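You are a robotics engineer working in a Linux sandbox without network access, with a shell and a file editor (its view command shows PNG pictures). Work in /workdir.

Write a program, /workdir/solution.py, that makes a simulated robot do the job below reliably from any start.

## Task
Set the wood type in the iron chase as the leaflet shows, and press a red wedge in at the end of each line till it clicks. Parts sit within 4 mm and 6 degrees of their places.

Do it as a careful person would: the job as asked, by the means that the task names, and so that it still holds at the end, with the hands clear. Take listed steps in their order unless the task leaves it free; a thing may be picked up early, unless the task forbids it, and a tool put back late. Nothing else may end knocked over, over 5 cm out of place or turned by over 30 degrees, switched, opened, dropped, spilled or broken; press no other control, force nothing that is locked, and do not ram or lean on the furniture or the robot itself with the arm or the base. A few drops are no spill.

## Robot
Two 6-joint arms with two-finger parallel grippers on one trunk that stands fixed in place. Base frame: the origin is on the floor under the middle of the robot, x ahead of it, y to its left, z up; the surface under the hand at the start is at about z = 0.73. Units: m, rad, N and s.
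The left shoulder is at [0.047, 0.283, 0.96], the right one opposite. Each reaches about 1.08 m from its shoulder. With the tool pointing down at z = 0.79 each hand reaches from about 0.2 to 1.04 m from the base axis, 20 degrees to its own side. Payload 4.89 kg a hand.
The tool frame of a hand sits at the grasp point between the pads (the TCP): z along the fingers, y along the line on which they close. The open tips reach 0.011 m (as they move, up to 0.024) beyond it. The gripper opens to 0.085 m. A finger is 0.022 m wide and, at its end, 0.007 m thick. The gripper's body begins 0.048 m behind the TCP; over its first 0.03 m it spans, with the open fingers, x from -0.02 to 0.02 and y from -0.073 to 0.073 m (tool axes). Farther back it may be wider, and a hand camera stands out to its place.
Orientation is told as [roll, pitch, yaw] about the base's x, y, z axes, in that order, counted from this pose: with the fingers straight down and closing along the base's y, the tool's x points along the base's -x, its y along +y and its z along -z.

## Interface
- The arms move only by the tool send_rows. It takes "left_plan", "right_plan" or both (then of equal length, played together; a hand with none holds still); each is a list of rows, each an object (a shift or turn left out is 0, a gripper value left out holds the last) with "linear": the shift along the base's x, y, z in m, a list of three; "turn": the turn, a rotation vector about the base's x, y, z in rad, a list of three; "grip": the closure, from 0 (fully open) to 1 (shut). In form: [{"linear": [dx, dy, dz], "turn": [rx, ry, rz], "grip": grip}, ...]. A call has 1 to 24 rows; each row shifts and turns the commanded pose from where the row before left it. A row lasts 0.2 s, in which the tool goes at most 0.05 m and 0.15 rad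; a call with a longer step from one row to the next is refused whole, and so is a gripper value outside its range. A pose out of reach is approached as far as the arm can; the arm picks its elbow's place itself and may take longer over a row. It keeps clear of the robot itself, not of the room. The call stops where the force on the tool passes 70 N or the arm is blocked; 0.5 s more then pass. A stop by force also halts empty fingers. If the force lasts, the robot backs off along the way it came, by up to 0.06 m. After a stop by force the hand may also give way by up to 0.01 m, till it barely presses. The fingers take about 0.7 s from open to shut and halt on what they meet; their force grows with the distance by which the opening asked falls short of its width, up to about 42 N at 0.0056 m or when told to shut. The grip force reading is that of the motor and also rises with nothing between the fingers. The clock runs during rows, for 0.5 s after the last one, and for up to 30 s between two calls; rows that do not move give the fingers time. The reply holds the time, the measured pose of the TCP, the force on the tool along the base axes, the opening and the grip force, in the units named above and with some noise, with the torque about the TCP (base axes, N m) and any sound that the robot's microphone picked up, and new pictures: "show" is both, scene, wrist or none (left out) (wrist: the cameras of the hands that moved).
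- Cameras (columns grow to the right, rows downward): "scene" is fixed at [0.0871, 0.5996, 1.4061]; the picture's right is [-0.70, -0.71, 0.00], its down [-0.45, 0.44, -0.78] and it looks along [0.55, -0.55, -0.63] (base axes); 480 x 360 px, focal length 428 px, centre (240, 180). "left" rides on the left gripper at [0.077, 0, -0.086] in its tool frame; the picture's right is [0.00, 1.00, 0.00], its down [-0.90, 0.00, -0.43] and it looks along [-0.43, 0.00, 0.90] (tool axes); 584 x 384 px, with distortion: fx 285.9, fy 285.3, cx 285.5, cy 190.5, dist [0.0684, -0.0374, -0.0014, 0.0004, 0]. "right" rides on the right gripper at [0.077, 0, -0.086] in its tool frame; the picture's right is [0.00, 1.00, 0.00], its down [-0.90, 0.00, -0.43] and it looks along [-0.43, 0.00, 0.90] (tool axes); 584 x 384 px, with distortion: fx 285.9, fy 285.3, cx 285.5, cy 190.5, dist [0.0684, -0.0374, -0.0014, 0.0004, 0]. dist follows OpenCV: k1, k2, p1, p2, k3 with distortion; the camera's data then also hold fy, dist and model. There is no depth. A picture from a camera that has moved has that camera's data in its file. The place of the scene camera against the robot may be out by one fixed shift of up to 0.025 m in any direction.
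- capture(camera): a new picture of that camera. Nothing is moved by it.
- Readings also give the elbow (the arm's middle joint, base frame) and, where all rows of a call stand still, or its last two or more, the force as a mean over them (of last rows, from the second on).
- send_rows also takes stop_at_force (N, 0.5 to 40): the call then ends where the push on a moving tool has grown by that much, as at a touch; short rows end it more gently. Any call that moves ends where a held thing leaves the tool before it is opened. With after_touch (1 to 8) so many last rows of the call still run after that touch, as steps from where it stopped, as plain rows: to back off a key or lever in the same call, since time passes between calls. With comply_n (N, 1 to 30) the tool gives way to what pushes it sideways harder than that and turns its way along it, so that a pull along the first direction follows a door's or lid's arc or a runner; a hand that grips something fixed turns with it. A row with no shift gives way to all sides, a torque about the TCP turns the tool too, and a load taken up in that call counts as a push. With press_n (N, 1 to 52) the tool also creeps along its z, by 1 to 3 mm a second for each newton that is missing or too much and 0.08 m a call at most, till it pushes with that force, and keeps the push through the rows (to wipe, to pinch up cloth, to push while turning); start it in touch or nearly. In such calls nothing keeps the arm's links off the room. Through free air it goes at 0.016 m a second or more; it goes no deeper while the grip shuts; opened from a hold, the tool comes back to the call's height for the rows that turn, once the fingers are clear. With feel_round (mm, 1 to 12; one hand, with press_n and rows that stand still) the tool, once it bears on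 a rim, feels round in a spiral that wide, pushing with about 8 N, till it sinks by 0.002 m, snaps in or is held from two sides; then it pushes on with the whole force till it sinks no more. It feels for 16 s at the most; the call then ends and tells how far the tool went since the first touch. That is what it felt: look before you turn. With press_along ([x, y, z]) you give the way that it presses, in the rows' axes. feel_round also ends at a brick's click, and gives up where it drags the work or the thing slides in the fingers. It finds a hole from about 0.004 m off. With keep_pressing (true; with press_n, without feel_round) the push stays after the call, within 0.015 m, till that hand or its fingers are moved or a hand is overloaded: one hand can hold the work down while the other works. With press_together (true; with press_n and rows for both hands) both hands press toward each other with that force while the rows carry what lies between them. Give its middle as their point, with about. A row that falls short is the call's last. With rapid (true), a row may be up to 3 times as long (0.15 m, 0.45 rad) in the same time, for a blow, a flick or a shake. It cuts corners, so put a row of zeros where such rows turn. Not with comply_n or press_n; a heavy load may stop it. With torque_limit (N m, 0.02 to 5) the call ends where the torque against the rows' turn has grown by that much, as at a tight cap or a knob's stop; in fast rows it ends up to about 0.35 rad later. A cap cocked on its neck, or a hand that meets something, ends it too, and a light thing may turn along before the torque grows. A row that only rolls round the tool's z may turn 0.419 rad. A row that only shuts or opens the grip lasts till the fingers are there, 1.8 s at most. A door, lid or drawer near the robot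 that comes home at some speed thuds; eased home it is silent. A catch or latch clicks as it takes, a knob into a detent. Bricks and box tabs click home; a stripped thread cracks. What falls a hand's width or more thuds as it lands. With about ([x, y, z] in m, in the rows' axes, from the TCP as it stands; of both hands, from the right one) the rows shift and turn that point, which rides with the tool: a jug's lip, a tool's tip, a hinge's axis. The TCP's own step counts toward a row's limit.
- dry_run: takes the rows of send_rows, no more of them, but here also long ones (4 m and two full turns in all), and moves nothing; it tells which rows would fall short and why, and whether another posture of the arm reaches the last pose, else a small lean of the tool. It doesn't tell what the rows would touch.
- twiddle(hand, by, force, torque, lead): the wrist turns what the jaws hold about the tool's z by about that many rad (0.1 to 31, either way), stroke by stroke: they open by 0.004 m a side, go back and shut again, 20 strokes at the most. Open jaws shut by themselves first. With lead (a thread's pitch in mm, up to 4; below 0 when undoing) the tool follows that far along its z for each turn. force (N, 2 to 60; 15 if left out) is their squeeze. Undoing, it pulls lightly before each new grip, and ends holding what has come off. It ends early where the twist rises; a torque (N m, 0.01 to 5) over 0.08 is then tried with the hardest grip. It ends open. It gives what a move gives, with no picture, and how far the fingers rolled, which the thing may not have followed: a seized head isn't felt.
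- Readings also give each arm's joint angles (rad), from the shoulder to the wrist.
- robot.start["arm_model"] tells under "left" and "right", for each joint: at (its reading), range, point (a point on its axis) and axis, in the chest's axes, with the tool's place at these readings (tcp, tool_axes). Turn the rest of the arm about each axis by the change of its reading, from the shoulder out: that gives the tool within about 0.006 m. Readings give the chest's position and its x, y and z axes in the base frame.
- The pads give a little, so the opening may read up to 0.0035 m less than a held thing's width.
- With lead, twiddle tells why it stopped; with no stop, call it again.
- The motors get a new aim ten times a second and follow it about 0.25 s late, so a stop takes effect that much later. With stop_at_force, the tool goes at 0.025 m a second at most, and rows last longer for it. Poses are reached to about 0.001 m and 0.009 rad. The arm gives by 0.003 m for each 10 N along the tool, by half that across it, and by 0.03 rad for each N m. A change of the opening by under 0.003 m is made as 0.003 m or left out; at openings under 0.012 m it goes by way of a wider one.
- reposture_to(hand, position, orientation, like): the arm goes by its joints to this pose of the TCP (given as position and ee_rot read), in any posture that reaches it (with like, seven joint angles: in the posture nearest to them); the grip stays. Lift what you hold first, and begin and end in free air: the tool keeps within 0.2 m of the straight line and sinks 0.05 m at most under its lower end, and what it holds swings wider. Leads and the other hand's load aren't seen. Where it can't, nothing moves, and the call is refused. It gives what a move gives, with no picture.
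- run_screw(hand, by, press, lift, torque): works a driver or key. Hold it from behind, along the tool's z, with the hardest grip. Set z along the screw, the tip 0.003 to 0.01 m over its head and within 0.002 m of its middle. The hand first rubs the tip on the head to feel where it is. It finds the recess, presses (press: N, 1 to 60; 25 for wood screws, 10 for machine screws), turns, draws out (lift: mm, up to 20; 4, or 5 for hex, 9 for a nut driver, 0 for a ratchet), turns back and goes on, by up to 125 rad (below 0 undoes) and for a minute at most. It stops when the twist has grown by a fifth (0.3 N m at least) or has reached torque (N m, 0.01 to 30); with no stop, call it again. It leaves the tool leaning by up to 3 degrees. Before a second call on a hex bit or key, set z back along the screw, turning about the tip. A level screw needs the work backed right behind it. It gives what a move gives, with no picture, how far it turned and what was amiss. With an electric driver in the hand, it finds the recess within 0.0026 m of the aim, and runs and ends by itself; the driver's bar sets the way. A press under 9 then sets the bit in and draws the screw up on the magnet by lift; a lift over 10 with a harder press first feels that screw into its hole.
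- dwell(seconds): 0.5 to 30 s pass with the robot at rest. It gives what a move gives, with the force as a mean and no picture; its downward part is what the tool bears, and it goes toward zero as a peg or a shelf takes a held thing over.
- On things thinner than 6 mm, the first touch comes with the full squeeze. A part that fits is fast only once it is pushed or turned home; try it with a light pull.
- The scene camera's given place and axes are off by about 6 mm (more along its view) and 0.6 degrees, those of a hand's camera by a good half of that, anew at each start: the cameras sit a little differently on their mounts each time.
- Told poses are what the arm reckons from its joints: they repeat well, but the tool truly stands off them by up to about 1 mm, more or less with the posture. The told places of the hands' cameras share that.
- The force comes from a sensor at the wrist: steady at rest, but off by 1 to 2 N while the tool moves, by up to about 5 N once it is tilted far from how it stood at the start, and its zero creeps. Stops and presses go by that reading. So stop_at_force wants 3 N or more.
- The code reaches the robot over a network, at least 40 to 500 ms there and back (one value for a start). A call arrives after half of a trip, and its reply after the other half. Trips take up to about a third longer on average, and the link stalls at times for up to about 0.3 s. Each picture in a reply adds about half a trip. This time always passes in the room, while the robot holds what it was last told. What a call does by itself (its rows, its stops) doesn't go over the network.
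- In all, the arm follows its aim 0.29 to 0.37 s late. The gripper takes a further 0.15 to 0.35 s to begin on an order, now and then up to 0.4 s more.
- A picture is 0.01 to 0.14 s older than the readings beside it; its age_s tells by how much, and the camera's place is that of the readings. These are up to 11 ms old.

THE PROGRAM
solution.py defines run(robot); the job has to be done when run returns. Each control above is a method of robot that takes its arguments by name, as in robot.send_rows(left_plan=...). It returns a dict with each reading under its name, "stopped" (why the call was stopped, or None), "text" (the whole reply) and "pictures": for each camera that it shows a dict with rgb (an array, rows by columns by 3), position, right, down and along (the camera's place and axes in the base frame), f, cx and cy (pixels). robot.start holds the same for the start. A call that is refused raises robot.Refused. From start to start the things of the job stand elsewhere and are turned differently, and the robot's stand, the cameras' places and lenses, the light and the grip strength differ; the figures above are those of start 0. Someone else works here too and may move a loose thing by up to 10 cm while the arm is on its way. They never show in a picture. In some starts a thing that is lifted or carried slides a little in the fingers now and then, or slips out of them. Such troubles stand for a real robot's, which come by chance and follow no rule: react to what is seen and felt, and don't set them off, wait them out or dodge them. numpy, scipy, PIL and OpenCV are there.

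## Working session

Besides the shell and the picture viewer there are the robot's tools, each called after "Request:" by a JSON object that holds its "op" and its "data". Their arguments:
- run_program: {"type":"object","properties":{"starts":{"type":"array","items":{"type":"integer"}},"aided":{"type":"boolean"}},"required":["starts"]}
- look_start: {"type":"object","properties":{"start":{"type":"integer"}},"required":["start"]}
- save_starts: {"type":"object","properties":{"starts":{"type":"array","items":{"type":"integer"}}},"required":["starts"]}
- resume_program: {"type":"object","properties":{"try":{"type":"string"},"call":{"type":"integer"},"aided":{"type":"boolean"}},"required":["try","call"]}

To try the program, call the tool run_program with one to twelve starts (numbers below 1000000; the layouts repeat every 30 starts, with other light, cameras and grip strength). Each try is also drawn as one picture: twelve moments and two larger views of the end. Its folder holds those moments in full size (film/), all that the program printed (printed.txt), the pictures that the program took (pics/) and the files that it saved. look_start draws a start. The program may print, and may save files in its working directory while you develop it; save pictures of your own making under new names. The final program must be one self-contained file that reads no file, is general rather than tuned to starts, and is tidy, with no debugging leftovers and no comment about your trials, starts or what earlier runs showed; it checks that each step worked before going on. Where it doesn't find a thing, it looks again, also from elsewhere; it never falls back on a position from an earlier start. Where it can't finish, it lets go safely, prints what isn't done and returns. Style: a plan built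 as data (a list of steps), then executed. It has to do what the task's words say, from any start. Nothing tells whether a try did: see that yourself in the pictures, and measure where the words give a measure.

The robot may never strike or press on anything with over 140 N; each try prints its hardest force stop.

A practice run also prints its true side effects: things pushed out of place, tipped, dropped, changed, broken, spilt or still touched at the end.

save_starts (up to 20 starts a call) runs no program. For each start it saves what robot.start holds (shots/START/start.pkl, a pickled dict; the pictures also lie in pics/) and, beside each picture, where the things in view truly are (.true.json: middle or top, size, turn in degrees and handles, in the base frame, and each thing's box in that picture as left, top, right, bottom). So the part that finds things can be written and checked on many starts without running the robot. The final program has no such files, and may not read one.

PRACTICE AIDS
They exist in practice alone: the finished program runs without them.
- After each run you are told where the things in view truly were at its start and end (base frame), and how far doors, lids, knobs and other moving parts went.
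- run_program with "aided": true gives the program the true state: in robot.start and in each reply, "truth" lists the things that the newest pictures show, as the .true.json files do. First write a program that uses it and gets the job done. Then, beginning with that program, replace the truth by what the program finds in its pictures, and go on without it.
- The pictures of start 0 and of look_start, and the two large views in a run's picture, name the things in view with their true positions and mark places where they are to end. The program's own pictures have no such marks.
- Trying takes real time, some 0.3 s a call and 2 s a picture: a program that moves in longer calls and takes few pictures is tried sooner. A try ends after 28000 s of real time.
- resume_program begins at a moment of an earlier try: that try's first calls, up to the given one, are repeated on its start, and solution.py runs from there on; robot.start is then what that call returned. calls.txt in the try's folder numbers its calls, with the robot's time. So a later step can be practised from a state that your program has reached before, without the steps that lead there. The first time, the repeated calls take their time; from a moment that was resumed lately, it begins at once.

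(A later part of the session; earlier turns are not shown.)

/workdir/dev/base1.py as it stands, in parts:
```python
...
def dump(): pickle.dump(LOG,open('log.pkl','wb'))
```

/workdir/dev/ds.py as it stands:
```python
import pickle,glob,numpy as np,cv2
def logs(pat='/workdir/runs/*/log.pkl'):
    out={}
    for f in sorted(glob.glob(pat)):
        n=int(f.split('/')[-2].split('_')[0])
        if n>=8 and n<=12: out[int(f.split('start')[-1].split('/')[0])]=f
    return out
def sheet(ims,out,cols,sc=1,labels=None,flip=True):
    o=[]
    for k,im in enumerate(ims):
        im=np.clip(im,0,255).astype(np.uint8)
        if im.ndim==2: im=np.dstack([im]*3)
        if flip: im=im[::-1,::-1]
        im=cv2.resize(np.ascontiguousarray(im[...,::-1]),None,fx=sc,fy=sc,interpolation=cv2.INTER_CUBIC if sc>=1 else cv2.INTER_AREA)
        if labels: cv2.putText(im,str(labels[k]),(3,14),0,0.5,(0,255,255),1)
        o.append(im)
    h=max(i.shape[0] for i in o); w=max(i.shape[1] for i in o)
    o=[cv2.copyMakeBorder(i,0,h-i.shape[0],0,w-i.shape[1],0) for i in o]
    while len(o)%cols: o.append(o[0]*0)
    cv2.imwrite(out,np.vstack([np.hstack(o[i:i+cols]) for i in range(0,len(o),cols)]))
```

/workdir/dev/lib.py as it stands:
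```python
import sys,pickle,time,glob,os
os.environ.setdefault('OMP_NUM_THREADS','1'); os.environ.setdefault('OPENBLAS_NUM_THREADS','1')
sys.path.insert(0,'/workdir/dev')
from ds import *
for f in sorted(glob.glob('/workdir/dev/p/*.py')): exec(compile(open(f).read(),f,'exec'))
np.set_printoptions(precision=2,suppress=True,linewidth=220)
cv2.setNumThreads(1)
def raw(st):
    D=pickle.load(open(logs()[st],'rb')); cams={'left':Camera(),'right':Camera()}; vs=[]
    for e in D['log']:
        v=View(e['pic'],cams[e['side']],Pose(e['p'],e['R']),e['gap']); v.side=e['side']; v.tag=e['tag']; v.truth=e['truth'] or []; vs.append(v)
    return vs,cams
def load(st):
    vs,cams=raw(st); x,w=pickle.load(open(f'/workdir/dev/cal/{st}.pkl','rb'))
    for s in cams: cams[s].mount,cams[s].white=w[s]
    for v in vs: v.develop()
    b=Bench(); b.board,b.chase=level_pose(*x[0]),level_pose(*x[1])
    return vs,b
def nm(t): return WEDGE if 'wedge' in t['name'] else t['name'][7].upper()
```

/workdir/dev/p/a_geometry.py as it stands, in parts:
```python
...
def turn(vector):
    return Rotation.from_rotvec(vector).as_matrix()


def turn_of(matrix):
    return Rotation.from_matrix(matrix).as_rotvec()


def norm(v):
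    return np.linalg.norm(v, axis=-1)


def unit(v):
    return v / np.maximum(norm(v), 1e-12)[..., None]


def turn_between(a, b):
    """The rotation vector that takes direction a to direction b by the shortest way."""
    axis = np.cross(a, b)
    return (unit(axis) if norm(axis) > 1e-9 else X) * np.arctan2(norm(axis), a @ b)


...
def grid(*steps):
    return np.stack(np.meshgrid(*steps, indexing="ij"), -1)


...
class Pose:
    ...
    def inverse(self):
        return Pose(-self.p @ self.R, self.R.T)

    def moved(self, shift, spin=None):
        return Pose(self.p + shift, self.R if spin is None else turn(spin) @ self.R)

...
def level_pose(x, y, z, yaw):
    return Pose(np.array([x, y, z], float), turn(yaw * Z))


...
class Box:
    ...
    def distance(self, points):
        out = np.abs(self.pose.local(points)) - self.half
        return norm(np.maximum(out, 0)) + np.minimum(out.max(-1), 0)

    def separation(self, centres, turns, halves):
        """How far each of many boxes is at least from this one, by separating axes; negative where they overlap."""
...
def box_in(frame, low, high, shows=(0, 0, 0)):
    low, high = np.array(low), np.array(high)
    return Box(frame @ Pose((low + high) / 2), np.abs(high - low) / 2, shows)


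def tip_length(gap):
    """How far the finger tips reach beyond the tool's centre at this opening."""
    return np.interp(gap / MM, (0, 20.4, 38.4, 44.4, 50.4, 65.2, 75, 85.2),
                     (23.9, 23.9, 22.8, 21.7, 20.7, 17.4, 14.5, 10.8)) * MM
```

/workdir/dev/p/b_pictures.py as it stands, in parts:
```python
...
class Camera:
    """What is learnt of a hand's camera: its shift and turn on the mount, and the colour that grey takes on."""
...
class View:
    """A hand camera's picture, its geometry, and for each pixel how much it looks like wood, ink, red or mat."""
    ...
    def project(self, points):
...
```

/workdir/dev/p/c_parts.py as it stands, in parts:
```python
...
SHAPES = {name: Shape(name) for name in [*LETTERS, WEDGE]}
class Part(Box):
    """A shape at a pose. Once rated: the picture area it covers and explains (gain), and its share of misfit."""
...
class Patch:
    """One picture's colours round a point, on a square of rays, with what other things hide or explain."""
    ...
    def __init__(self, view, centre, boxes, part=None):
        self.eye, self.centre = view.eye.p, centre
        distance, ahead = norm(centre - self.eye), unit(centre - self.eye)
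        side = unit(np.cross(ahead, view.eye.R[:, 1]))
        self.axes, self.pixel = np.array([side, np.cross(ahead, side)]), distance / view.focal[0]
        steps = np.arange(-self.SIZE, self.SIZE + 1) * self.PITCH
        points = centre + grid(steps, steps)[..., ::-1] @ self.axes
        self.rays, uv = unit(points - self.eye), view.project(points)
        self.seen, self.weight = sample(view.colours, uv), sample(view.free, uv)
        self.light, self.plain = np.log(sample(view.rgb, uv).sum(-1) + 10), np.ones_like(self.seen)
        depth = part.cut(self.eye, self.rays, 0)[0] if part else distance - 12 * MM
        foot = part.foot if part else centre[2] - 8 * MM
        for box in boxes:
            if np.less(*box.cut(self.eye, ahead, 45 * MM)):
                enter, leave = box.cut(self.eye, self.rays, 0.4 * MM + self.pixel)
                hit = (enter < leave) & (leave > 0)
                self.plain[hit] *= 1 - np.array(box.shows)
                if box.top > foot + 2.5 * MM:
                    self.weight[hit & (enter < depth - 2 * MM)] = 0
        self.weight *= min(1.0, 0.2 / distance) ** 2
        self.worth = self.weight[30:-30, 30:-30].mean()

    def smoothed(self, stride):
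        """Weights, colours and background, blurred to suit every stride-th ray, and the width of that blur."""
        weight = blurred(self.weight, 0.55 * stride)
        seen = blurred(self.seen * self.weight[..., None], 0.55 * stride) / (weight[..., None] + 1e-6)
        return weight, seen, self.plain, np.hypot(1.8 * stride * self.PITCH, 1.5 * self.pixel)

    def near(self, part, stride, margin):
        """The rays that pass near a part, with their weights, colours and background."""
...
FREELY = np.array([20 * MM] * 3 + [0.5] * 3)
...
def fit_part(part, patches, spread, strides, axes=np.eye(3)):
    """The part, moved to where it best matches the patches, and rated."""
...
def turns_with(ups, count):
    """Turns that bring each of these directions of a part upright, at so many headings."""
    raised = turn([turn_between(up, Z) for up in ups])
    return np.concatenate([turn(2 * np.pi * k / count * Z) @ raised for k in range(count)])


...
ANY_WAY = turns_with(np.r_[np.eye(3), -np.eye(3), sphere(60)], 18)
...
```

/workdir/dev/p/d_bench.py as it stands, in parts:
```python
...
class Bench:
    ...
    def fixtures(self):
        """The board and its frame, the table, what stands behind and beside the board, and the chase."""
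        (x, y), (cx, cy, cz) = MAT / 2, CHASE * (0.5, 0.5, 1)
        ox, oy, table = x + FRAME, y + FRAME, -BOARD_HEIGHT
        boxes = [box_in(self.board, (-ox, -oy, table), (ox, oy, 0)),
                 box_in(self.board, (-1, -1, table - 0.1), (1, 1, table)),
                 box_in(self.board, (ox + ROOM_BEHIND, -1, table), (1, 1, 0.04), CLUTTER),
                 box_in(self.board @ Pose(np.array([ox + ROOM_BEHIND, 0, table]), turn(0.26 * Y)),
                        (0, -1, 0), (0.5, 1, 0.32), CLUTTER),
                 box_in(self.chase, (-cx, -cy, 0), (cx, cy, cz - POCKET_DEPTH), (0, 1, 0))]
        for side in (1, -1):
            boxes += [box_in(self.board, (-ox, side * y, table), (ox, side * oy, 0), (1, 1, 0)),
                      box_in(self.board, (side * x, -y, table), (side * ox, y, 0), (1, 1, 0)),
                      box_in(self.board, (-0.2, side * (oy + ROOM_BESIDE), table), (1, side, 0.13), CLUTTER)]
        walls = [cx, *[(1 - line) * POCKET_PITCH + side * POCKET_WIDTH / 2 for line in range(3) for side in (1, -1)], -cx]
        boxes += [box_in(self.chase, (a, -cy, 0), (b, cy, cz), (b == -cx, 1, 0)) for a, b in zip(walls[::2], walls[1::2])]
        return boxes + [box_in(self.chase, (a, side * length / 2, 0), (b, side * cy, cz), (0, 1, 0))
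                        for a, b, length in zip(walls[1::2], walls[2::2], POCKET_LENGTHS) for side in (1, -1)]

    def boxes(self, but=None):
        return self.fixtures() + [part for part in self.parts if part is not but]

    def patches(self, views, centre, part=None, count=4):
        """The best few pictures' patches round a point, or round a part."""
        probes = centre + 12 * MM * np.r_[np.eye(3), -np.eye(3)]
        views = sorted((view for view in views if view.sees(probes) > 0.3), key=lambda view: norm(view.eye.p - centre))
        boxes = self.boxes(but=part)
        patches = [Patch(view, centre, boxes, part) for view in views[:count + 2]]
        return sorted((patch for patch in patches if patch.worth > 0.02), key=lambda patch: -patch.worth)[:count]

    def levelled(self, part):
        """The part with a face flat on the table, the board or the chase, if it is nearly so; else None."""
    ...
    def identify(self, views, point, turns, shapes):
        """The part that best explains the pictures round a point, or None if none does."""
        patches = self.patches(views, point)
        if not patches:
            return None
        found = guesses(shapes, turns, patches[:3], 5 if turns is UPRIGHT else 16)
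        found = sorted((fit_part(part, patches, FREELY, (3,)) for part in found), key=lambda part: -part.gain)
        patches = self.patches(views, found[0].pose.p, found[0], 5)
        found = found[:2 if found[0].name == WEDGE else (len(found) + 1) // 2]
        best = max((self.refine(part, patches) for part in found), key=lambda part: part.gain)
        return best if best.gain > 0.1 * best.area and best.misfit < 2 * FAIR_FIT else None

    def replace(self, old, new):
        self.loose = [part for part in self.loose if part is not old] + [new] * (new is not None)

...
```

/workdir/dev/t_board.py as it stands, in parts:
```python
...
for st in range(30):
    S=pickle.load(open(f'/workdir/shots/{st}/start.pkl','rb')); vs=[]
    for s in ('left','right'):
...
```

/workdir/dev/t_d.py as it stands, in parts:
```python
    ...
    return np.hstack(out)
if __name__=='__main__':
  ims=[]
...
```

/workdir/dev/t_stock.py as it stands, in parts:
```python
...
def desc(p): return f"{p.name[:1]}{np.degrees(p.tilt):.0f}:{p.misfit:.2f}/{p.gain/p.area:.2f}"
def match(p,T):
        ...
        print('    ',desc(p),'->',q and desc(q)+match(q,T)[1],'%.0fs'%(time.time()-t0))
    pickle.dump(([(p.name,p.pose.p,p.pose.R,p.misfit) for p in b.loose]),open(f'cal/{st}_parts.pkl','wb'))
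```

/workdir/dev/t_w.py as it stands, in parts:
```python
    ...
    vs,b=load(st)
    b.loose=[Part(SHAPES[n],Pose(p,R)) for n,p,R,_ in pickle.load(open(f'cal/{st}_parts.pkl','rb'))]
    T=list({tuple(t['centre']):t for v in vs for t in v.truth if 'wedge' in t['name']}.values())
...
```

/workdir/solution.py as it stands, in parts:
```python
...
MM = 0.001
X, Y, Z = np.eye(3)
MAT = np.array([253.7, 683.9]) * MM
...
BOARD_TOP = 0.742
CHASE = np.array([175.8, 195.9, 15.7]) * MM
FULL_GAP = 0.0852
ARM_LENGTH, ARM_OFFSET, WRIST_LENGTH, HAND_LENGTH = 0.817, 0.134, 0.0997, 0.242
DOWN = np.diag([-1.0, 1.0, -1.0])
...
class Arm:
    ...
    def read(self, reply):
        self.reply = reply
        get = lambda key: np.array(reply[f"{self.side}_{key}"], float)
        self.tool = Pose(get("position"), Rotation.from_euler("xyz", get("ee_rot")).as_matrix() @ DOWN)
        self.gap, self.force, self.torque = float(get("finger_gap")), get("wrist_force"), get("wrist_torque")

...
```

View /workdir/tmp/a.png

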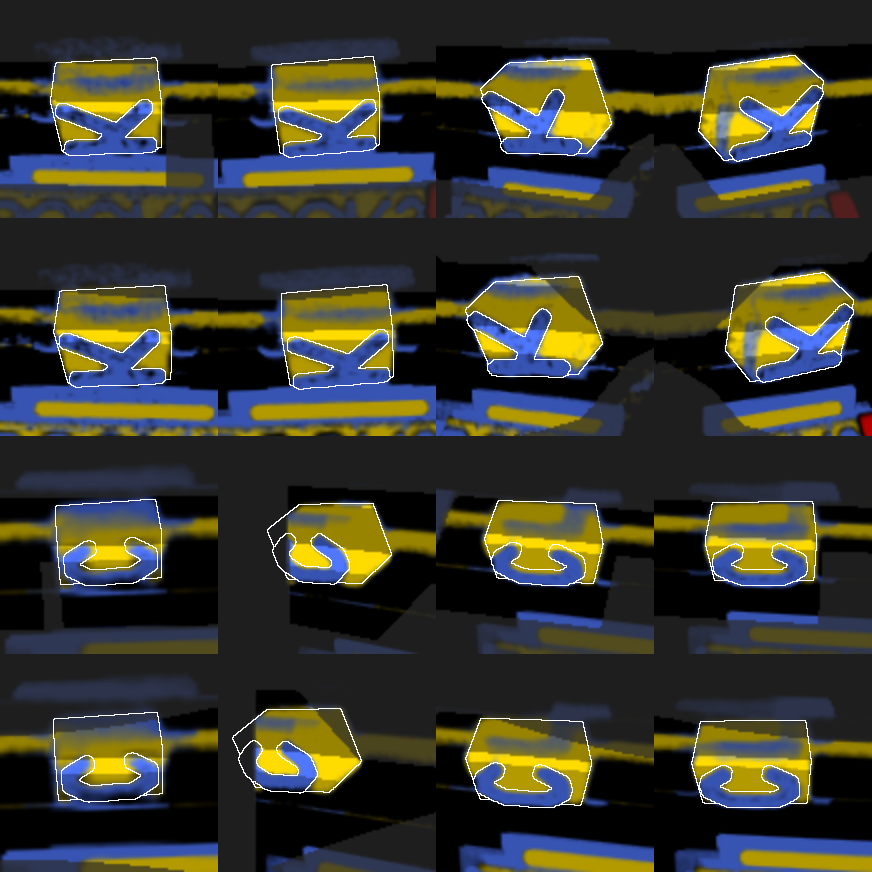

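```bash
cd /workdir/dev; python3 - <<'E'
s=open('p/c_parts.py').read()
a=s.index('        depth = part.cut(self.eye'); b=s.index('    def smoothed(')
s=s[:a]+'''        depth = part.cut(self.eye, self.rays, 0)[0] if part else distance - 12 * MM
        foot = part.foot if part else centre[2] - 8 * MM
        nearest = np.full(self.weight.shape, np.inf)
        for box in boxes:
            if np.less(*box.cut(self.eye, ahead, 45 * MM)):
                enter, leave = box.cut(self.eye, self.rays, any(box.shows) * (0.4 * MM + self.pixel))
                hit = (enter < np.minimum(leave, nearest)) & (leave > 0)
                self.plain[hit], nearest[hit] = 1 - np.array(box.shows), enter[hit]
                if box.top > foot + 2.5 * MM:
                    self.weight[hit & (enter < depth - 2 * MM)] = 0
        self.weight *= min(1.0, 0.2 / distance) ** 2
        core = self.weight * np.less(*part.cut(self.eye, self.rays, -2.5 * MM)) if part else self.weight * 0
        self.filled = (np.sum(core * self.seen.sum(-1)) + 1) / (core.sum() + 10)

    @property
    def worth(self):
        return self.weight[30:-30, 30:-30].mean()

'''+s[b:]
open('p/c_parts.py','w').write(s)
s=open('p/d_bench.py').read()
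s=s.replace('''        patches = [Patch(view, centre, boxes, part) for view in views[:count + 2]]
''','''        patches = [Patch(view, centre, boxes, part) for view in views[:count + 2]]
        for patch in patches:
            patch.weight *= min(1, 1.1 * patch.filled / max(other.filled for other in patches)) ** 4
''').replace('"""The best few pictures\' patches round a point, or round a part."""','"""The best few patches round a point or a part; those in which glare washes the part out count less."""')
s=s.replace("box_in(self.board, (-ox, -oy, table), (ox, oy, 0)),","box_in(self.board, (-x, -y, table), (x, y, 0)),")
s=s.replace('''        found = sorted((fit_part(part, patches, FREELY, (3,)) for part in found), key=lambda part: -part.gain)
        patches = self.patches(views, found[0].pose.p, found[0], 5)
''','''        first = max((fit_part(part, patches, FREELY, (3,)) for part in found[:2]), key=lambda part: part.gain)
        patches = self.patches(views, first.pose.p, first, 5)
        found = sorted((fit_part(part, patches, FREELY, (3,)) for part in found), key=lambda part: -part.gain)
''')
open('p/d_bench.py','w').write(s)
E
python3 - <<'E'
s=open('/workdir/dev/t_stock.py').read()
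s=s.replace("    pickle.dump(","""    for pt in b.strays:
        cl=[v for v in vs if v.tag=='close' and norm(v.project(pt)-v.centre)<60]
        q=b.identify(sv+cl,pt,ANY_WAY,list(SHAPES.values())); b.replace(None,q)
        print('    stray ->',len(cl),q and desc(q)+match(q,T)[1])
    pickle.dump(""")
open('/workdir/dev/t_stock.py','w').write(s)
E
python3 t_stock.py 0 7 1 10 12 13 16 > ../tmp/o1.txt 2>&1 & python3 t_stock.py 17 24 28 3 5 8 9 > ../tmp/o2.txt 2>&1; wait; cat ../tmp/o1.txt ../tmp/o2.txt | sed -E 's/ [A-Zw]0:0\.(0.|1[0-5])\/0\...( |$)/ \2/g; s/ [A-Zw]0:0\.(0.|1[0-5])\/0\...( |$)/ \2/g; s/ +/ /g'
```

```text
0 19 22s strays [] A0:0.23/0.57 N24:0.04/0.59 S29:0.05/0.39 
 N24:0.04/0.59 -> N23:0.03/0.57 10s
 S29:0.05/0.39 -> S30:0.05/0.40 10s
7 19 22s strays [] I65:0.18/0.60 TILT(90) d[ 4.07 -2.16 1.02] N26:0.04/0.61 
 I65:0.18/0.60 -> I90:0.06/0.78 10s
 N26:0.04/0.61 -> N25:0.04/0.60 10s
1 19 22s strays [] A21:0.03/0.78 w90:0.01/0.95 K33:0.21/0.45 NAME(N) d[-0.71 1.94 0.88] YAW186 w180:0.01/0.92 
 A21:0.03/0.78 -> A21:0.02/0.75 10s
 K33:0.21/0.45 -> N32:0.04/0.52 9s
 w180:0.01/0.92 -> w180:0.01/0.94 9s
10 19 20s strays [] d[ 0.81 -0.97 -1.19] d[ 1. -0.8 -1.19] I40:0.24/0.55 NAME(S) TILT(44) d[-0.17 2.09 2.11] YAW12 I54:0.21/0.60 NAME(S) TILT(90) d[3.8 2.03 3.3 ] w90:0.03/0.93 
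 I40:0.24/0.55 -> S46:0.04/0.52 9s
 I54:0.21/0.60 -> S90:0.06/0.76 10s
 w90:0.03/0.93 -> w90:0.03/0.95 10s
12 19 21s strays [] w34:0.01/0.89 E0:0.18/0.52 S38:0.05/0.51 TILT(34) E25:0.34/0.17 NAME(A) TILT(19) d[4.9 6.91 2.44] YAW263
 S38:0.05/0.51 -> S36:0.03/0.51 10s
 E25:0.34/0.17 -> A18:0.09/0.44 10s
13 19 22s strays [] w90:0.01/0.94 I16:0.50/0.61 NAME(N) TILT(90) d[-1.82 4.01 6.34] S8:0.13/0.56 TILT(0) I48:0.22/0.43 TILT(90) d[5.31 0.1 5.07] C0:0.18/0.23
 I16:0.50/0.61 -> N90:0.05/0.73 11s
 I48:0.22/0.43 -> I90:0.07/0.78 11s
16 19 23s strays [] E90:0.10/0.80 NAME(C) d[ 2.68 -1.72 -1.31] S6:0.09/0.46 TILT(0) d[-0.22 1.19 1.31] w90:0.01/0.95 I38:0.38/0.56 TILT(90) d[2.24 0.94 7.44] 
 E90:0.10/0.80 -> C90:0.06/0.77 11s
 I38:0.38/0.56 -> I90:0.13/0.69 11s
17 19 23s strays [] I22:0.03/0.64 
 I22:0.03/0.64 -> I22:0.04/0.57 10s
24 18 21s strays [] w90:0.02/0.96 R0:0.20/0.53 K0:0.16/0.25
28 19 23s strays [] w90:0.01/0.93 S0:0.17/0.54 A28:0.09/0.40 
 w90:0.01/0.93 -> w90:0.01/0.95 9s
 A28:0.09/0.40 -> A28:0.08/0.41 10s
3 19 21s strays [] A0:0.17/0.59 d[ 0.75 -1.04 -0.99] E0:0.16/0.58 S35:0.17/0.42 NAME(N) d[-1.13 4.73 5.27] YAW-73 
 S35:0.17/0.42 -> N36:0.09/0.38 10s
5 19 21s strays [] S0:0.19/0.41 N26:0.13/0.29 
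 N26:0.13/0.29 -> N27:0.08/0.37 10s
8 19 21s strays [] 
9 19 23s strays [] d[ 1.44 -0.58 -0.7 ] d[ 1.53 0.07 -0.7 ] w180:0.02/0.87 d[ 1.49 -0.32 -0.7 ] 
```

```bash
cd /workdir/dev; cat > p/e_arm.py <<'E'

# ---------------------------------------------------------------------------------------------------- the arms

class Mishap(Exception):
    """Something did not go as expected; the point, if any, is where to look before trying again."""

    def __init__(self, what, point=None):
        super().__init__(what)
        self.point = point


def hand_turn(yaw, lean=(0, 0, 0)):
    return turn(lean) @ turn(yaw * Z) @ DOWN


def yaw_and_lean(R):
    lean = turn_between(-Z, R[:, 2])
    return turn_of(turn(-lean) @ R @ DOWN)[2], lean


def way_between(start, goal, step):
    """Tool poses from start to goal, a row apart. The wrist never turns through the back."""
    (yaw0, lean0), (yaw1, lean1) = yaw_and_lean(start.R), yaw_and_lean(goal.R)
    count = int(max(norm(goal.p - start.p) / step, (abs(yaw1 - yaw0) + norm(lean1 - lean0)) / 0.14)) + 1
    return [Pose(start.p + t * (goal.p - start.p), hand_turn(yaw0 + t * (yaw1 - yaw0), lean0 + t * (lean1 - lean0)))
            for t in np.linspace(0, 1, count + 1)]


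def hand_boxes(shut, opened):
    """Middles and half sizes of boxes, in the tool frame, round all that the hand fills between two openings."""
    tip, inner, outer = tip_length(shut) / MM, shut / MM / 2, opened / MM / 2
    spans = [((-11, side * inner, tip - back), (11, side * (outer + thickness), tip - front))
             for thickness, front, back in ((7.5, 0, 6), (11, 5, 10), (14, 9, 40)) for side in (1, -1)]
    spans += [((-18, -outer - 35, -45), (18, outer + 35, tip - 35)),
              ((-22, -outer / 2 - 60, -92), (22, outer / 2 + 60, -40)),
              ((-42, -42, -315), (42, 42, -88)),
              ((-58, -22, -120), (-28, 22, -77)),
              ((58, -25, -125), (103, 25, -78))]
    low, high = np.moveaxis(np.array(spans) * MM, 1, 0)
    return np.array([(low + high) / 2, np.abs(high - low) / 2])


def clearances(obstacles, tools, bodies):
    """For each tool pose, with its boxes, the least distance to the obstacles, up to 10 mm."""
    bodies = np.array(bodies)
    turns = np.array([tool.R for tool in tools])
    centres = np.array([tool.p for tool in tools])[:, None] + bodies[:, 0] @ turns.swapaxes(1, 2)
    least, radii = np.full(len(tools), 10 * MM), norm(bodies[:, 1])
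    for obstacle in obstacles:
        i, k = np.nonzero((obstacle.distance(centres) - radii < least[:, None]) & (least > -3 * MM)[:, None])
        np.minimum.at(least, i, obstacle.separation(centres[i, k], turns[i], bodies[i, 1, k]))
    return least


class Arm:
    """One arm: its readings, its reach and its moves."""

    def __init__(self, robot, side):
        self.robot, self.side, self.camera, self.heard = robot, side, Camera(), ""
        self.read(robot.start)
        self.lens = self.tool.inverse() @ self.view().eye
        self.base = np.add(robot.start["arm_model"][side]["point"][0], robot.start["chest position"])
        self.sign = np.sign(self.base[1])
        self.rest = Pose(np.array([0.45, 0.45 * self.sign, 1.02]), DOWN)

    def read(self, reply):
        def reading(name):
            return np.array(reply[f"{self.side}_{name}"], float)

        self.reply, self.gap, self.force = reply, float(reading("finger_gap")), reading("wrist_force")
        self.tool = Pose(reading("position"), Rotation.from_euler("xyz", reading("ee_rot")).as_matrix() @ DOWN)
        self.heard += str(reply.get("heard") or "")

    def view(self):
        return View(self.reply["pictures"][self.side], self.camera, self.tool, self.gap)

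    def reaches(self, *poses):
        """Whether the arm gets to the poses without stretching out, winding its wrist up or lowering it to the bench."""
        for pose in poses:
            hand = pose.p - HAND_LENGTH * pose.R[:, 2]
            out, offset = (hand - self.base)[:2], ARM_OFFSET * self.sign
            pan = np.arctan2(out[1], out[0]) + np.arcsin(np.clip(offset / norm(out), -1, 1))
            across = np.array([-np.sin(pan), np.cos(pan), 0])
            ahead = unit(np.cross(pose.R[:, 2], across))
            wrist = hand - WRIST_LENGTH * ahead
            roll = np.arctan2(pose.R[:, 1] @ ahead, -pose.R[:, 0] @ ahead)
            if not (0.25 < norm(wrist - self.base + offset * across) < ARM_LENGTH - 0.015 and abs(roll) < 2.8
                    and wrist[2] > BOARD_TOP + 0.13 and abs(yaw_and_lean(pose.R)[0]) < 2.6):
                return False
        return True

    def viewpoint(self, point, distance, yaw, lean):
        """The tool pose that puts a point in the middle of the picture, leaning outward by so much."""
        R = hand_turn(yaw, lean * np.cross(unit((point - self.base) * (1, 1, 0)), Z))
        return Pose(point - R @ (self.lens.p + distance * self.lens.R[:, 2]), R)

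    def send(self, rows, look=False, **options):
        """Plays rows, with a picture at their end if asked; tells whether they ran without a stop."""
        for first in range(0, len(rows), 24):
            if look and first + 24 >= len(rows):
                options["show"] = "wrist"
            self.read(self.robot.send_rows(**{f"{self.side}_plan": rows[first:first + 24]}, **options))
            if self.reply["stopped"]:
                return False
        return True

    def move(self, *goals, step=0.045, gap=None, look=False, **options):
        """Goes straight from goal to goal, beginning where the tool was last measured."""
        ways = [way_between(a, b, step) for a, b in zip((self.tool,) + goals, goals)]
        rows = [{"linear": (b.p - a.p).tolist(), "turn": turn_of(b.R @ a.R.T).tolist()}
                for way in ways for a, b in zip(way, way[1:])]
        rows += [{"linear": [0, 0, 0]} for _ in range(3 * look)]
        if gap is not None:
            rows[0]["grip"] = self.closure(gap)
        return self.send(rows, look, **options)

    def set_gap(self, gap):
        return self.send([{"grip": self.closure(gap)}])

    @staticmethod
    def closure(gap):
        return float(np.clip(1 - gap / FULL_GAP, 0, 1))

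E
cat > p/f_planner.py <<'E'

# ---------------------------------------------------------------------------------------------------- planning

APPROACH, LIFT, MAX_LEAN = 45 * MM, 35 * MM, np.radians(58)
TIPS_ABOVE_FOOT = POCKET_DEPTH + 1.5 * MM


@dataclass(frozen=True)
class Place:
    """A place in the chase: the line, and the count from its right end. The last of a line is its wedge's."""
    line: int
    index: int

    @property
    def name(self):
        return [*WORDS[self.line], WEDGE][self.index]

    def __str__(self):
        return f"the {self.name} of {WORDS[self.line]}"

    def pose(self, chase):
        """Where the part stands when all before it are pushed together."""
        half = SHAPES[self.name].half
        before = sum(2 * SHAPES[name].half[0] for name in WORDS[self.line][:self.index])
        y = before + half[0] - POCKET_LENGTHS[self.line] / 2 + (MM if self.name == WEDGE else 0)
        return chase @ level_pose((1 - self.line) * POCKET_PITCH, y, CHASE[2] - POCKET_DEPTH + half[2], -np.pi / 2)


@dataclass(eq=False)
class Grasp:
    """A way to hold a part: the tool's pose in the part's frame, the width held and the opening to come with."""
    hold: Pose
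    width: float
    opening: float
    merit: float

    def __post_init__(self):
        self.boxes = hand_boxes(self.width, self.opening)


def grasps(shape, axis, angle, offsets, depths):
    """Grasps that close along an axis of a shape and come in at an angle to its top, with the camera on either side.

    The finger tips end at each depth past the shape's middle, shifted sideways by each offset."""
    closing, width = np.eye(3)[axis], 2 * shape.half[axis]
    ahead = turn(angle * closing) @ -Z
    aside = np.cross(closing, ahead) * (-1 if axis else 1)
    low, high = shape.vertices.min(0), shape.vertices.max(0)
    face = grid(*[np.arange(a + MM / 2, b, MM) if k != axis else [0.0] for k, (a, b) in enumerate(zip(low, high))])
    for offset, depth in itertools.product(offsets, depths):
        touch = np.sum((np.abs(face @ aside - offset) < FINGER_WIDTH / 2) & (face @ ahead < depth - 2 * MM))
        for side, play in itertools.product((1, -1), (10 * MM, 5.5 * MM)) if touch >= 45 else ():
            R = np.array([np.cross(side * closing, ahead), side * closing, ahead]).T
            hold = Pose(offset * aside + (depth - tip_length(width)) * ahead, R)
            yield Grasp(hold, width, width + play, min(touch, 160) / 250 - abs(offset) / 0.04 + play / 0.03)


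def setting_grasps(shape):
    """Grasps for setting a part: the fingers stay above the chase and clear of the letter before it."""
    least = max(0, FINGER_WIDTH / 2 + 1.5 * MM - shape.half[0])
    return list(grasps(shape, 1, 0, -least - np.arange(0, 8, 2.5) * MM, [shape.half[2] - TIPS_ABOVE_FOOT]))


def moving_grasps(shape, pose, ups):
    """Grasps by which a part at this pose can be taken up and then stood with one of these axes up."""
    found = []
    for axis, quarter, degrees in itertools.product((1, 0), range(4), (0, 12, 24, 35, 45, 55, 66, 78)):
        angle = np.radians(90 * quarter + degrees)
        back = turn(angle * np.eye(3)[axis]) @ Z
        if min(pose.R[2] @ back, np.max(ups @ back)) > np.cos(MAX_LEAN):
            found += grasps(shape, axis, angle, np.arange(-9, 10, 3) * MM, np.arange(-4, 6, 2) * MM)
    return found


@dataclass
class Move:
    """An arm takes a part, seen at this pose, and sets it in the chase or, if given, at a stop on the mat."""
    arm: Arm
    part: Part
    pose: Pose
    grasp: Grasp
    merit: float
    stop: Pose = None


class Planner:
    """Finds how a part gets to its place: at once, or by stops at which it is turned or changes hands."""

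    def __init__(self, bench, arms):
        self.bench, self.arms, self.failed = bench, arms, []

    def ranked(self, part, options, least):
        """Those (pose, grasp, merit) with that much room for the hand, with room and lean counted in, best first."""
        if not options:
            return []
        tools = [pose @ grasp.hold for pose, grasp, _ in options]
        room = clearances(self.bench.boxes(but=part), tools, [grasp.boxes for _, grasp, _ in options])
        return sorted(((pose, grasp, merit + min(clear, 4 * MM) / 0.003 - 0.8 * (1 + tool.R[2, 2]))
                       for (pose, grasp, merit), tool, clear in zip(options, tools, room) if clear >= least),
                      key=lambda option: -option[2])

    def can_work(self, arm, tool):
        if any(arm is who and norm(tool.p - bad.p) < 8 * MM and np.sum(tool.R * bad.R) > 2.98 for who, bad in self.failed):
            return False
        return arm.reaches(tool, tool.moved(-APPROACH * tool.R[:, 2]), tool.moved(LIFT * Z))

    def direct(self, part, pose, place, least):
        """The best move from a pose straight into the chase, or None."""
        twins = [pose, pose @ HALF_TURN][:1 + part.shape.symmetric] if pose.R[2, 2] > np.cos(MAX_LEAN) else []
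        options = [(twin, grasp, grasp.merit) for twin in twins for grasp in setting_grasps(part.shape)]
        moves = [Move(arm, part, twin, grasp, merit - abs(yaw_and_lean((twin @ grasp.hold).R)[0]) / 20
                      - norm(pose.p - arm.base) / 2)
                 for twin, grasp, merit in self.ranked(part, options, least)[:12] for arm in self.arms
                 if self.can_work(arm, twin @ grasp.hold) and self.can_work(arm, place.pose(self.bench.chase) @ grasp.hold)]
        return max(moves, key=lambda move: move.merit, default=None)

    def free_spots(self, part):
        """Points on the mat, well apart, that are farthest from everything but this part."""
        x, y = MAT / 2 - 22 * MM
        points = self.bench.board(grid(np.linspace(-x, x, 22), np.linspace(-y, y, 64), [6 * MM]).reshape(-1, 3))
        room = np.min([box.distance(points) for box in self.bench.boxes(but=part) if box.top > points[0, 2]], 0)
        merit = np.where(room > 28 * MM, np.minimum(room, 0.06) / 0.1 - norm(points - part.pose.p), -np.inf)
        spots = []
        while len(spots) < 8 and merit.max() > -np.inf:
            spots.append((points[merit.argmax()] - 6 * MM * Z, merit.max()))
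            merit[norm(points - spots[-1][0]) < 45 * MM] = -np.inf
        return spots

    def stops(self, part, held, ups, least):
        """Ways to stand a part on the mat with one of these axes up, as (pose, grasp, merit), best first."""
        spots, options = self.free_spots(part), []
        for (grasp, merit), up in itertools.product(held, ups):
            if -grasp.hold.R[:, 2] @ up > np.cos(MAX_LEAN):
                height = np.abs(up) @ part.half * Z
                options += [(Pose(spot + height, R), grasp, merit + near)
                            for R in turns_with([up], 12) for spot, near in spots]
        return self.ranked(part, options, least)

    def by_stop(self, part, pose, ups, least, goes_on):
        """The best move to a stop with one of these axes up from which the part can go on, or None."""
        options = [(pose, grasp, grasp.merit) for grasp in moving_grasps(part.shape, pose, ups)]
        spot, _ = next(iter(self.free_spots(part)), (self.bench.board.p, 0))
        table, kinds = [box_in(Pose(spot), (-1, -1, -1), (1, 1, 0))], {}
        for _, grasp, merit in self.ranked(part, options, least):
            kind, up = np.round(grasp.hold.R, 2).tobytes(), ups[np.argmin(ups @ grasp.hold.R[:, 2])]
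            stood = Pose(spot + np.abs(up) @ part.half * Z, turn(turn_between(up, Z))) @ grasp.hold
            if kind not in kinds and clearances(table, [stood], [grasp.boxes])[0] > 1.5 * MM:
                kinds[kind] = (grasp, merit, [arm for arm in self.arms if self.can_work(arm, pose @ grasp.hold)])
        takers = {grasp: arms for grasp, _, arms in kinds.values() if arms}
        held = [(grasp, merit) for grasp, merit, arms in kinds.values() if arms][:8]
        tried = set()
        for stop, grasp, merit in self.stops(part, held, ups, least):
            arms = [arm for arm in takers[grasp] if self.can_work(arm, stop @ grasp.hold)]
            key = np.round(np.r_[stop.p, stop.R.ravel()], 3).tobytes()
            if arms and key not in tried and len(tried) < 40:
                tried.add(key)
                if goes_on(stop):
                    return Move(min(arms, key=lambda arm: norm(pose.p - arm.base)), part, pose, grasp, merit, stop)
        return None

    def best(self, parts, place):
        """The first move of the shortest way to bring one of these parts to the place, or None."""
        def at_once(part, pose, least):
            return self.direct(part, pose, place, least)

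        def by_one_stop(part, pose, least):
            return self.by_stop(part, pose, Z[None], least, lambda stop: at_once(part, stop, 2 * MM))

        def by_two_stops(part, pose, least):
            return self.by_stop(part, pose, np.array([X, -X, Y, -Y]), least, lambda stop: by_one_stop(part, stop, 1.5 * MM))

        for way, least in [(at_once, 1.3), (by_one_stop, 1.3), (by_two_stops, 1.3), (at_once, 0), (by_one_stop, 0),
                           (by_two_stops, 0), (at_once, -2.5), (by_one_stop, -2.5)]:
            moves = [move for move in (way(part, part.pose, least * MM) for part in parts) if move]
            if moves:
                return max(moves, key=lambda move: move.merit)
        return None

E
cat > t_plan.py <<'E'
from lib import *
class R: pass
def mkarms(st):
    r=R(); r.start=pickle.load(open(f'/workdir/shots/{st}/start.pkl','rb')); return [Arm(r,s) for s in ('left','right')]
def dm(m):
    t=m.pose@m.grasp.hold; y,l=yaw_and_lean(t.R); s=f"{m.arm.side[0]}{'y' if m.grasp.width>.0375 else 'x'} lean{np.degrees(norm(l)):.0f}"
    if m.stop: y,l=yaw_and_lean((m.stop@m.grasp.hold).R); s+=f"->{np.degrees(norm(l)):.0f} up{Part(m.part.shape,m.stop).up.astype(int)}"
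    return s
if __name__=='__main__':
  for st in map(int,sys.argv[1:]):
    vs,b=load(st); b.loose=[Part(SHAPES[n],Pose(p,R_)) for n,p,R_,_ in pickle.load(open(f'cal/{st}_parts.pkl','rb'))]
    pl=Planner(b,mkarms(st)); out=[]; T0=time.time()
    for place in [Place(l,i) for l in range(3) for i in range(5)]+[Place(l,5) for l in range(3)]:
        seq=[]
        for k in range(5):
            t0=time.time(); m=pl.best([p for p in b.loose if p.name==place.name],place); dt=time.time()-t0
            if not m: seq.append('NONE'); break
            c=clearances(b.boxes(but=m.part),[m.pose@m.grasp.hold],[m.grasp.boxes])[0]
            if m.stop or c<0.0025 or seq or m.part.tilt>.1: seq.append(f'{np.degrees(m.part.tilt):.0f}deg '+dm(m)+f' c{c*1000:.1f} {dt:.1f}s')
            if m.stop: b.replace(m.part,Part(m.part.shape,m.stop))
            else: b.replace(m.part,None); b.seated[place]=Part(m.part.shape,place.pose(b.chase)); break
        if seq: out.append(f'   {place.name}: '+' ; '.join(seq))
    print(st,'%.0fs'%(time.time()-T0)); print('\n'.join(out))
E
python3 t_plan.py 0 7 1 10 12 13 16 > ../tmp/o1.txt 2>&1 & python3 t_plan.py 17 24 28 3 5 8 9 > ../tmp/o2.txt 2>&1; wait; cat ../tmp/o1.txt ../tmp/o2.txt
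```

```text
0 2s
   I: 0deg lx lean0->0 up[0 0 1] c9.5 0.4s ; 0deg ly lean0 c10.0 0.0s
   N: 23deg rx lean16->12 up[0 0 1] c10.0 0.4s ; 0deg ry lean0 c10.0 0.0s
   S: 30deg ry lean30 c4.8 0.0s
   O: 0deg lx lean0->0 up[0 0 1] c9.5 0.4s ; 0deg ly lean0 c10.0 0.0s
   wedge: 0deg lx lean0->0 up[0 0 1] c9.3 0.4s ; 0deg ly lean0 c10.0 0.0s
7 2s
   C: 0deg rx lean12->12 up[0 0 1] c7.3 0.5s ; 0deg ly lean0 c10.0 0.0s
   I: 90deg ly lean45->45 up[0 0 1] c2.4 0.1s ; 0deg ly lean0 c10.0 0.0s
   N: 25deg ry lean16->12 up[0 0 1] c9.5 0.7s ; 0deg ly lean0 c10.0 0.0s
   O: 0deg lx lean12->12 up[0 0 1] c7.3 0.6s ; 0deg ly lean0 c10.0 0.0s
1 3s
   A: 21deg lx lean9->12 up[0 0 1] c6.8 0.4s ; 0deg ly lean0 c10.0 0.0s
   R: 0deg ly lean0 c1.4 0.0s
   N: 32deg rx lean30->24 up[0 0 1] c4.9 0.3s ; 0deg ry lean0 c10.0 0.0s
   O: 0deg ry lean0 c1.9 0.0s
   S: 0deg lx lean0->0 up[0 0 1] c9.5 0.4s ; 0deg ly lean0 c10.0 0.0s
   wedge: 90deg ly lean35->55 up[0 0 1] c4.3 0.1s ; 0deg ly lean0 c10.0 0.0s
   wedge: 180deg rx lean45->45 up[0 1 0] c4.4 0.8s ; 90deg rx lean45->45 up[0 0 1] c10.0 0.1s ; 0deg ry lean0 c10.0 0.0s
10 2s
   D: 0deg ly lean0 c1.6 0.0s
   S: 46deg rx lean36->35 up[0 0 1] c5.3 0.4s ; 0deg ry lean0 c10.0 0.0s
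   S: 90deg ry lean35->55 up[0 0 1] c4.2 0.1s ; 0deg ry lean0 c10.0 0.0s
   wedge: 90deg ly lean0->0 up[1 0 0] c4.0 0.4s ; 90deg ly lean35->55 up[0 0 1] c4.3 0.1s ; 0deg ly lean0 c10.0 0.0s
12 3s
   A: 18deg ly lean18 c9.3 0.0s
   D: 0deg ly lean24->24 up[0 0 1] c2.3 0.4s ; 0deg ly lean0 c10.0 0.0s
   S: 0deg lx lean0->0 up[0 0 1] c9.5 0.8s ; 0deg ly lean0 c10.0 0.0s
   S: 36deg rx lean12->24 up[0 0 1] c9.5 0.3s ; 0deg ry lean0 c10.0 0.0s
   wedge: 34deg rx lean16->24 up[0 0 1] c6.0 0.4s ; 0deg ly lean0 c10.0 0.0s
13 2s
   I: 90deg ry lean35->55 up[0 0 1] c2.3 0.1s ; 0deg ly lean0 c10.0 0.0s
   N: 90deg ry lean12->12 up[1 0 0] c1.9 0.8s ; 90deg ry lean45->45 up[0 0 1] c4.9 0.1s ; 0deg ry lean0 c6.0 0.0s
   S: 8deg ry lean8 c8.6 0.0s
   wedge: 90deg ry lean0->0 up[-1  0  0] c7.0 0.6s ; 90deg ry lean35->55 up[0 0 1] c4.3 0.1s ; 0deg ry lean0 c10.0 0.0s
16 5s
   S: 6deg ly lean6 c1.4 0.0s
   C: 90deg ry lean0->0 up[1 0 0] c4.0 0.6s ; 90deg ry lean45->45 up[0 0 1] c5.3 0.1s ; 0deg ry lean0 c10.0 0.0s
   I: 90deg ly lean0->0 up[1 0 0] c3.7 0.3s ; 90deg ly lean35->55 up[0 0 1] c2.3 0.1s ; 0deg ly lean0 c10.0 0.0s
   S: 0deg ry lean0->0 up[0 0 1] c9.5 1.8s ; 0deg ly lean0 c10.0 0.0s
   wedge: 90deg ry lean35->55 up[0 0 1] c4.3 1.4s ; 0deg ly lean0 c10.0 0.0s
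17 1s
   A: 0deg lx lean12->12 up[0 0 1] c4.9 0.4s ; 0deg ly lean0 c10.0 0.0s
   I: 22deg lx lean11->12 up[0 0 1] c8.8 0.4s ; 0deg ly lean0 c10.0 0.0s
   O: 0deg ly lean0 c2.0 0.0s
24 1s
   S: NONE
   wedge: 90deg ly lean35->55 up[0 0 1] c4.3 0.1s ; 0deg ry lean0 c10.0 0.0s
28 3s
   A: 28deg lx lean18->12 up[0 0 1] c8.2 0.4s ; 0deg ly lean0 c10.0 0.0s
   O: 0deg lx lean12->12 up[0 0 1] c6.3 0.5s ; 0deg ly lean0 c10.0 0.0s
   S: 0deg lx lean0->0 up[0 0 1] c9.5 0.4s ; 0deg ly lean0 c10.0 0.0s
   wedge: 90deg ly lean0->0 up[-1  0  0] c7.0 0.7s ; 90deg ly lean35->55 up[0 0 1] c4.3 0.1s ; 0deg ly lean0 c10.0 0.0s
3 2s
   C: 0deg rx lean0->0 up[0 0 1] c9.5 0.4s ; 0deg ry lean0 c10.0 0.0s
   N: 36deg rx lean13->24 up[0 0 1] c9.3 0.3s ; 0deg ry lean0 c10.0 0.0s
   wedge: 0deg lx lean0->0 up[0 0 1] c5.2 0.4s ; 0deg ly lean0 c10.0 0.0s
5 1s
   N: 27deg ry lean27 c5.0 0.0s
8 124s
   C: NONE
   C: 0deg ry lean0->0 up[0 0 1] c9.5 1.4s ; 0deg ly lean0 c10.0 0.0s
   N: 0deg rx lean12->12 up[0 0 1] c7.3 0.6s ; 0deg ly lean0 c10.0 0.0s
   O: 0deg ry lean24->24 up[0 0 1] c7.0 0.8s ; 0deg ly lean0 c10.0 0.0s
   K: 0deg ry lean0->0 up[0 0 1] c9.5 1.0s ; 0deg ly lean0 c10.0 0.0s
   S: 0deg ry lean0->0 up[0 0 1] c8.4 0.5s ; 0deg ly lean0 c10.0 0.0s
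   wedge: 0deg rx lean45->45 up[ 0 -1  0] c5.1 2.3s ; 90deg rx lean45->45 up[0 0 1] c10.0 0.7s ; 0deg ly lean0 c10.0 0.0s
9 5s
   C: 0deg rx lean24->24 up[0 0 1] c5.6 0.4s ; 0deg ly lean0 c10.0 0.0s
   I: 0deg lx lean0->0 up[0 0 1] c9.5 0.4s ; 0deg ly lean0 c10.0 0.0s
   N: 0deg ry lean0->0 up[0 0 1] c9.5 0.5s ; 0deg ly lean0 c10.0 0.0s
   O: 0deg lx lean12->12 up[0 0 1] c7.3 0.6s ; 0deg ly lean0 c10.0 0.0s
   S: 0deg ly lean24->24 up[0 0 1] c5.2 0.9s ; 0deg ly lean0 c10.0 0.0s
   wedge: 0deg ry lean0->0 up[0 0 1] c8.0 0.9s ; 0deg ly lean0 c10.0 0.0s
   wedge: 180deg rx lean45->45 up[ 0 -1  0] c5.1 1.0s ; 90deg lx lean45->45 up[0 0 1] c10.0 0.1s ; 0deg ly lean0 c10.0 0.0s
```

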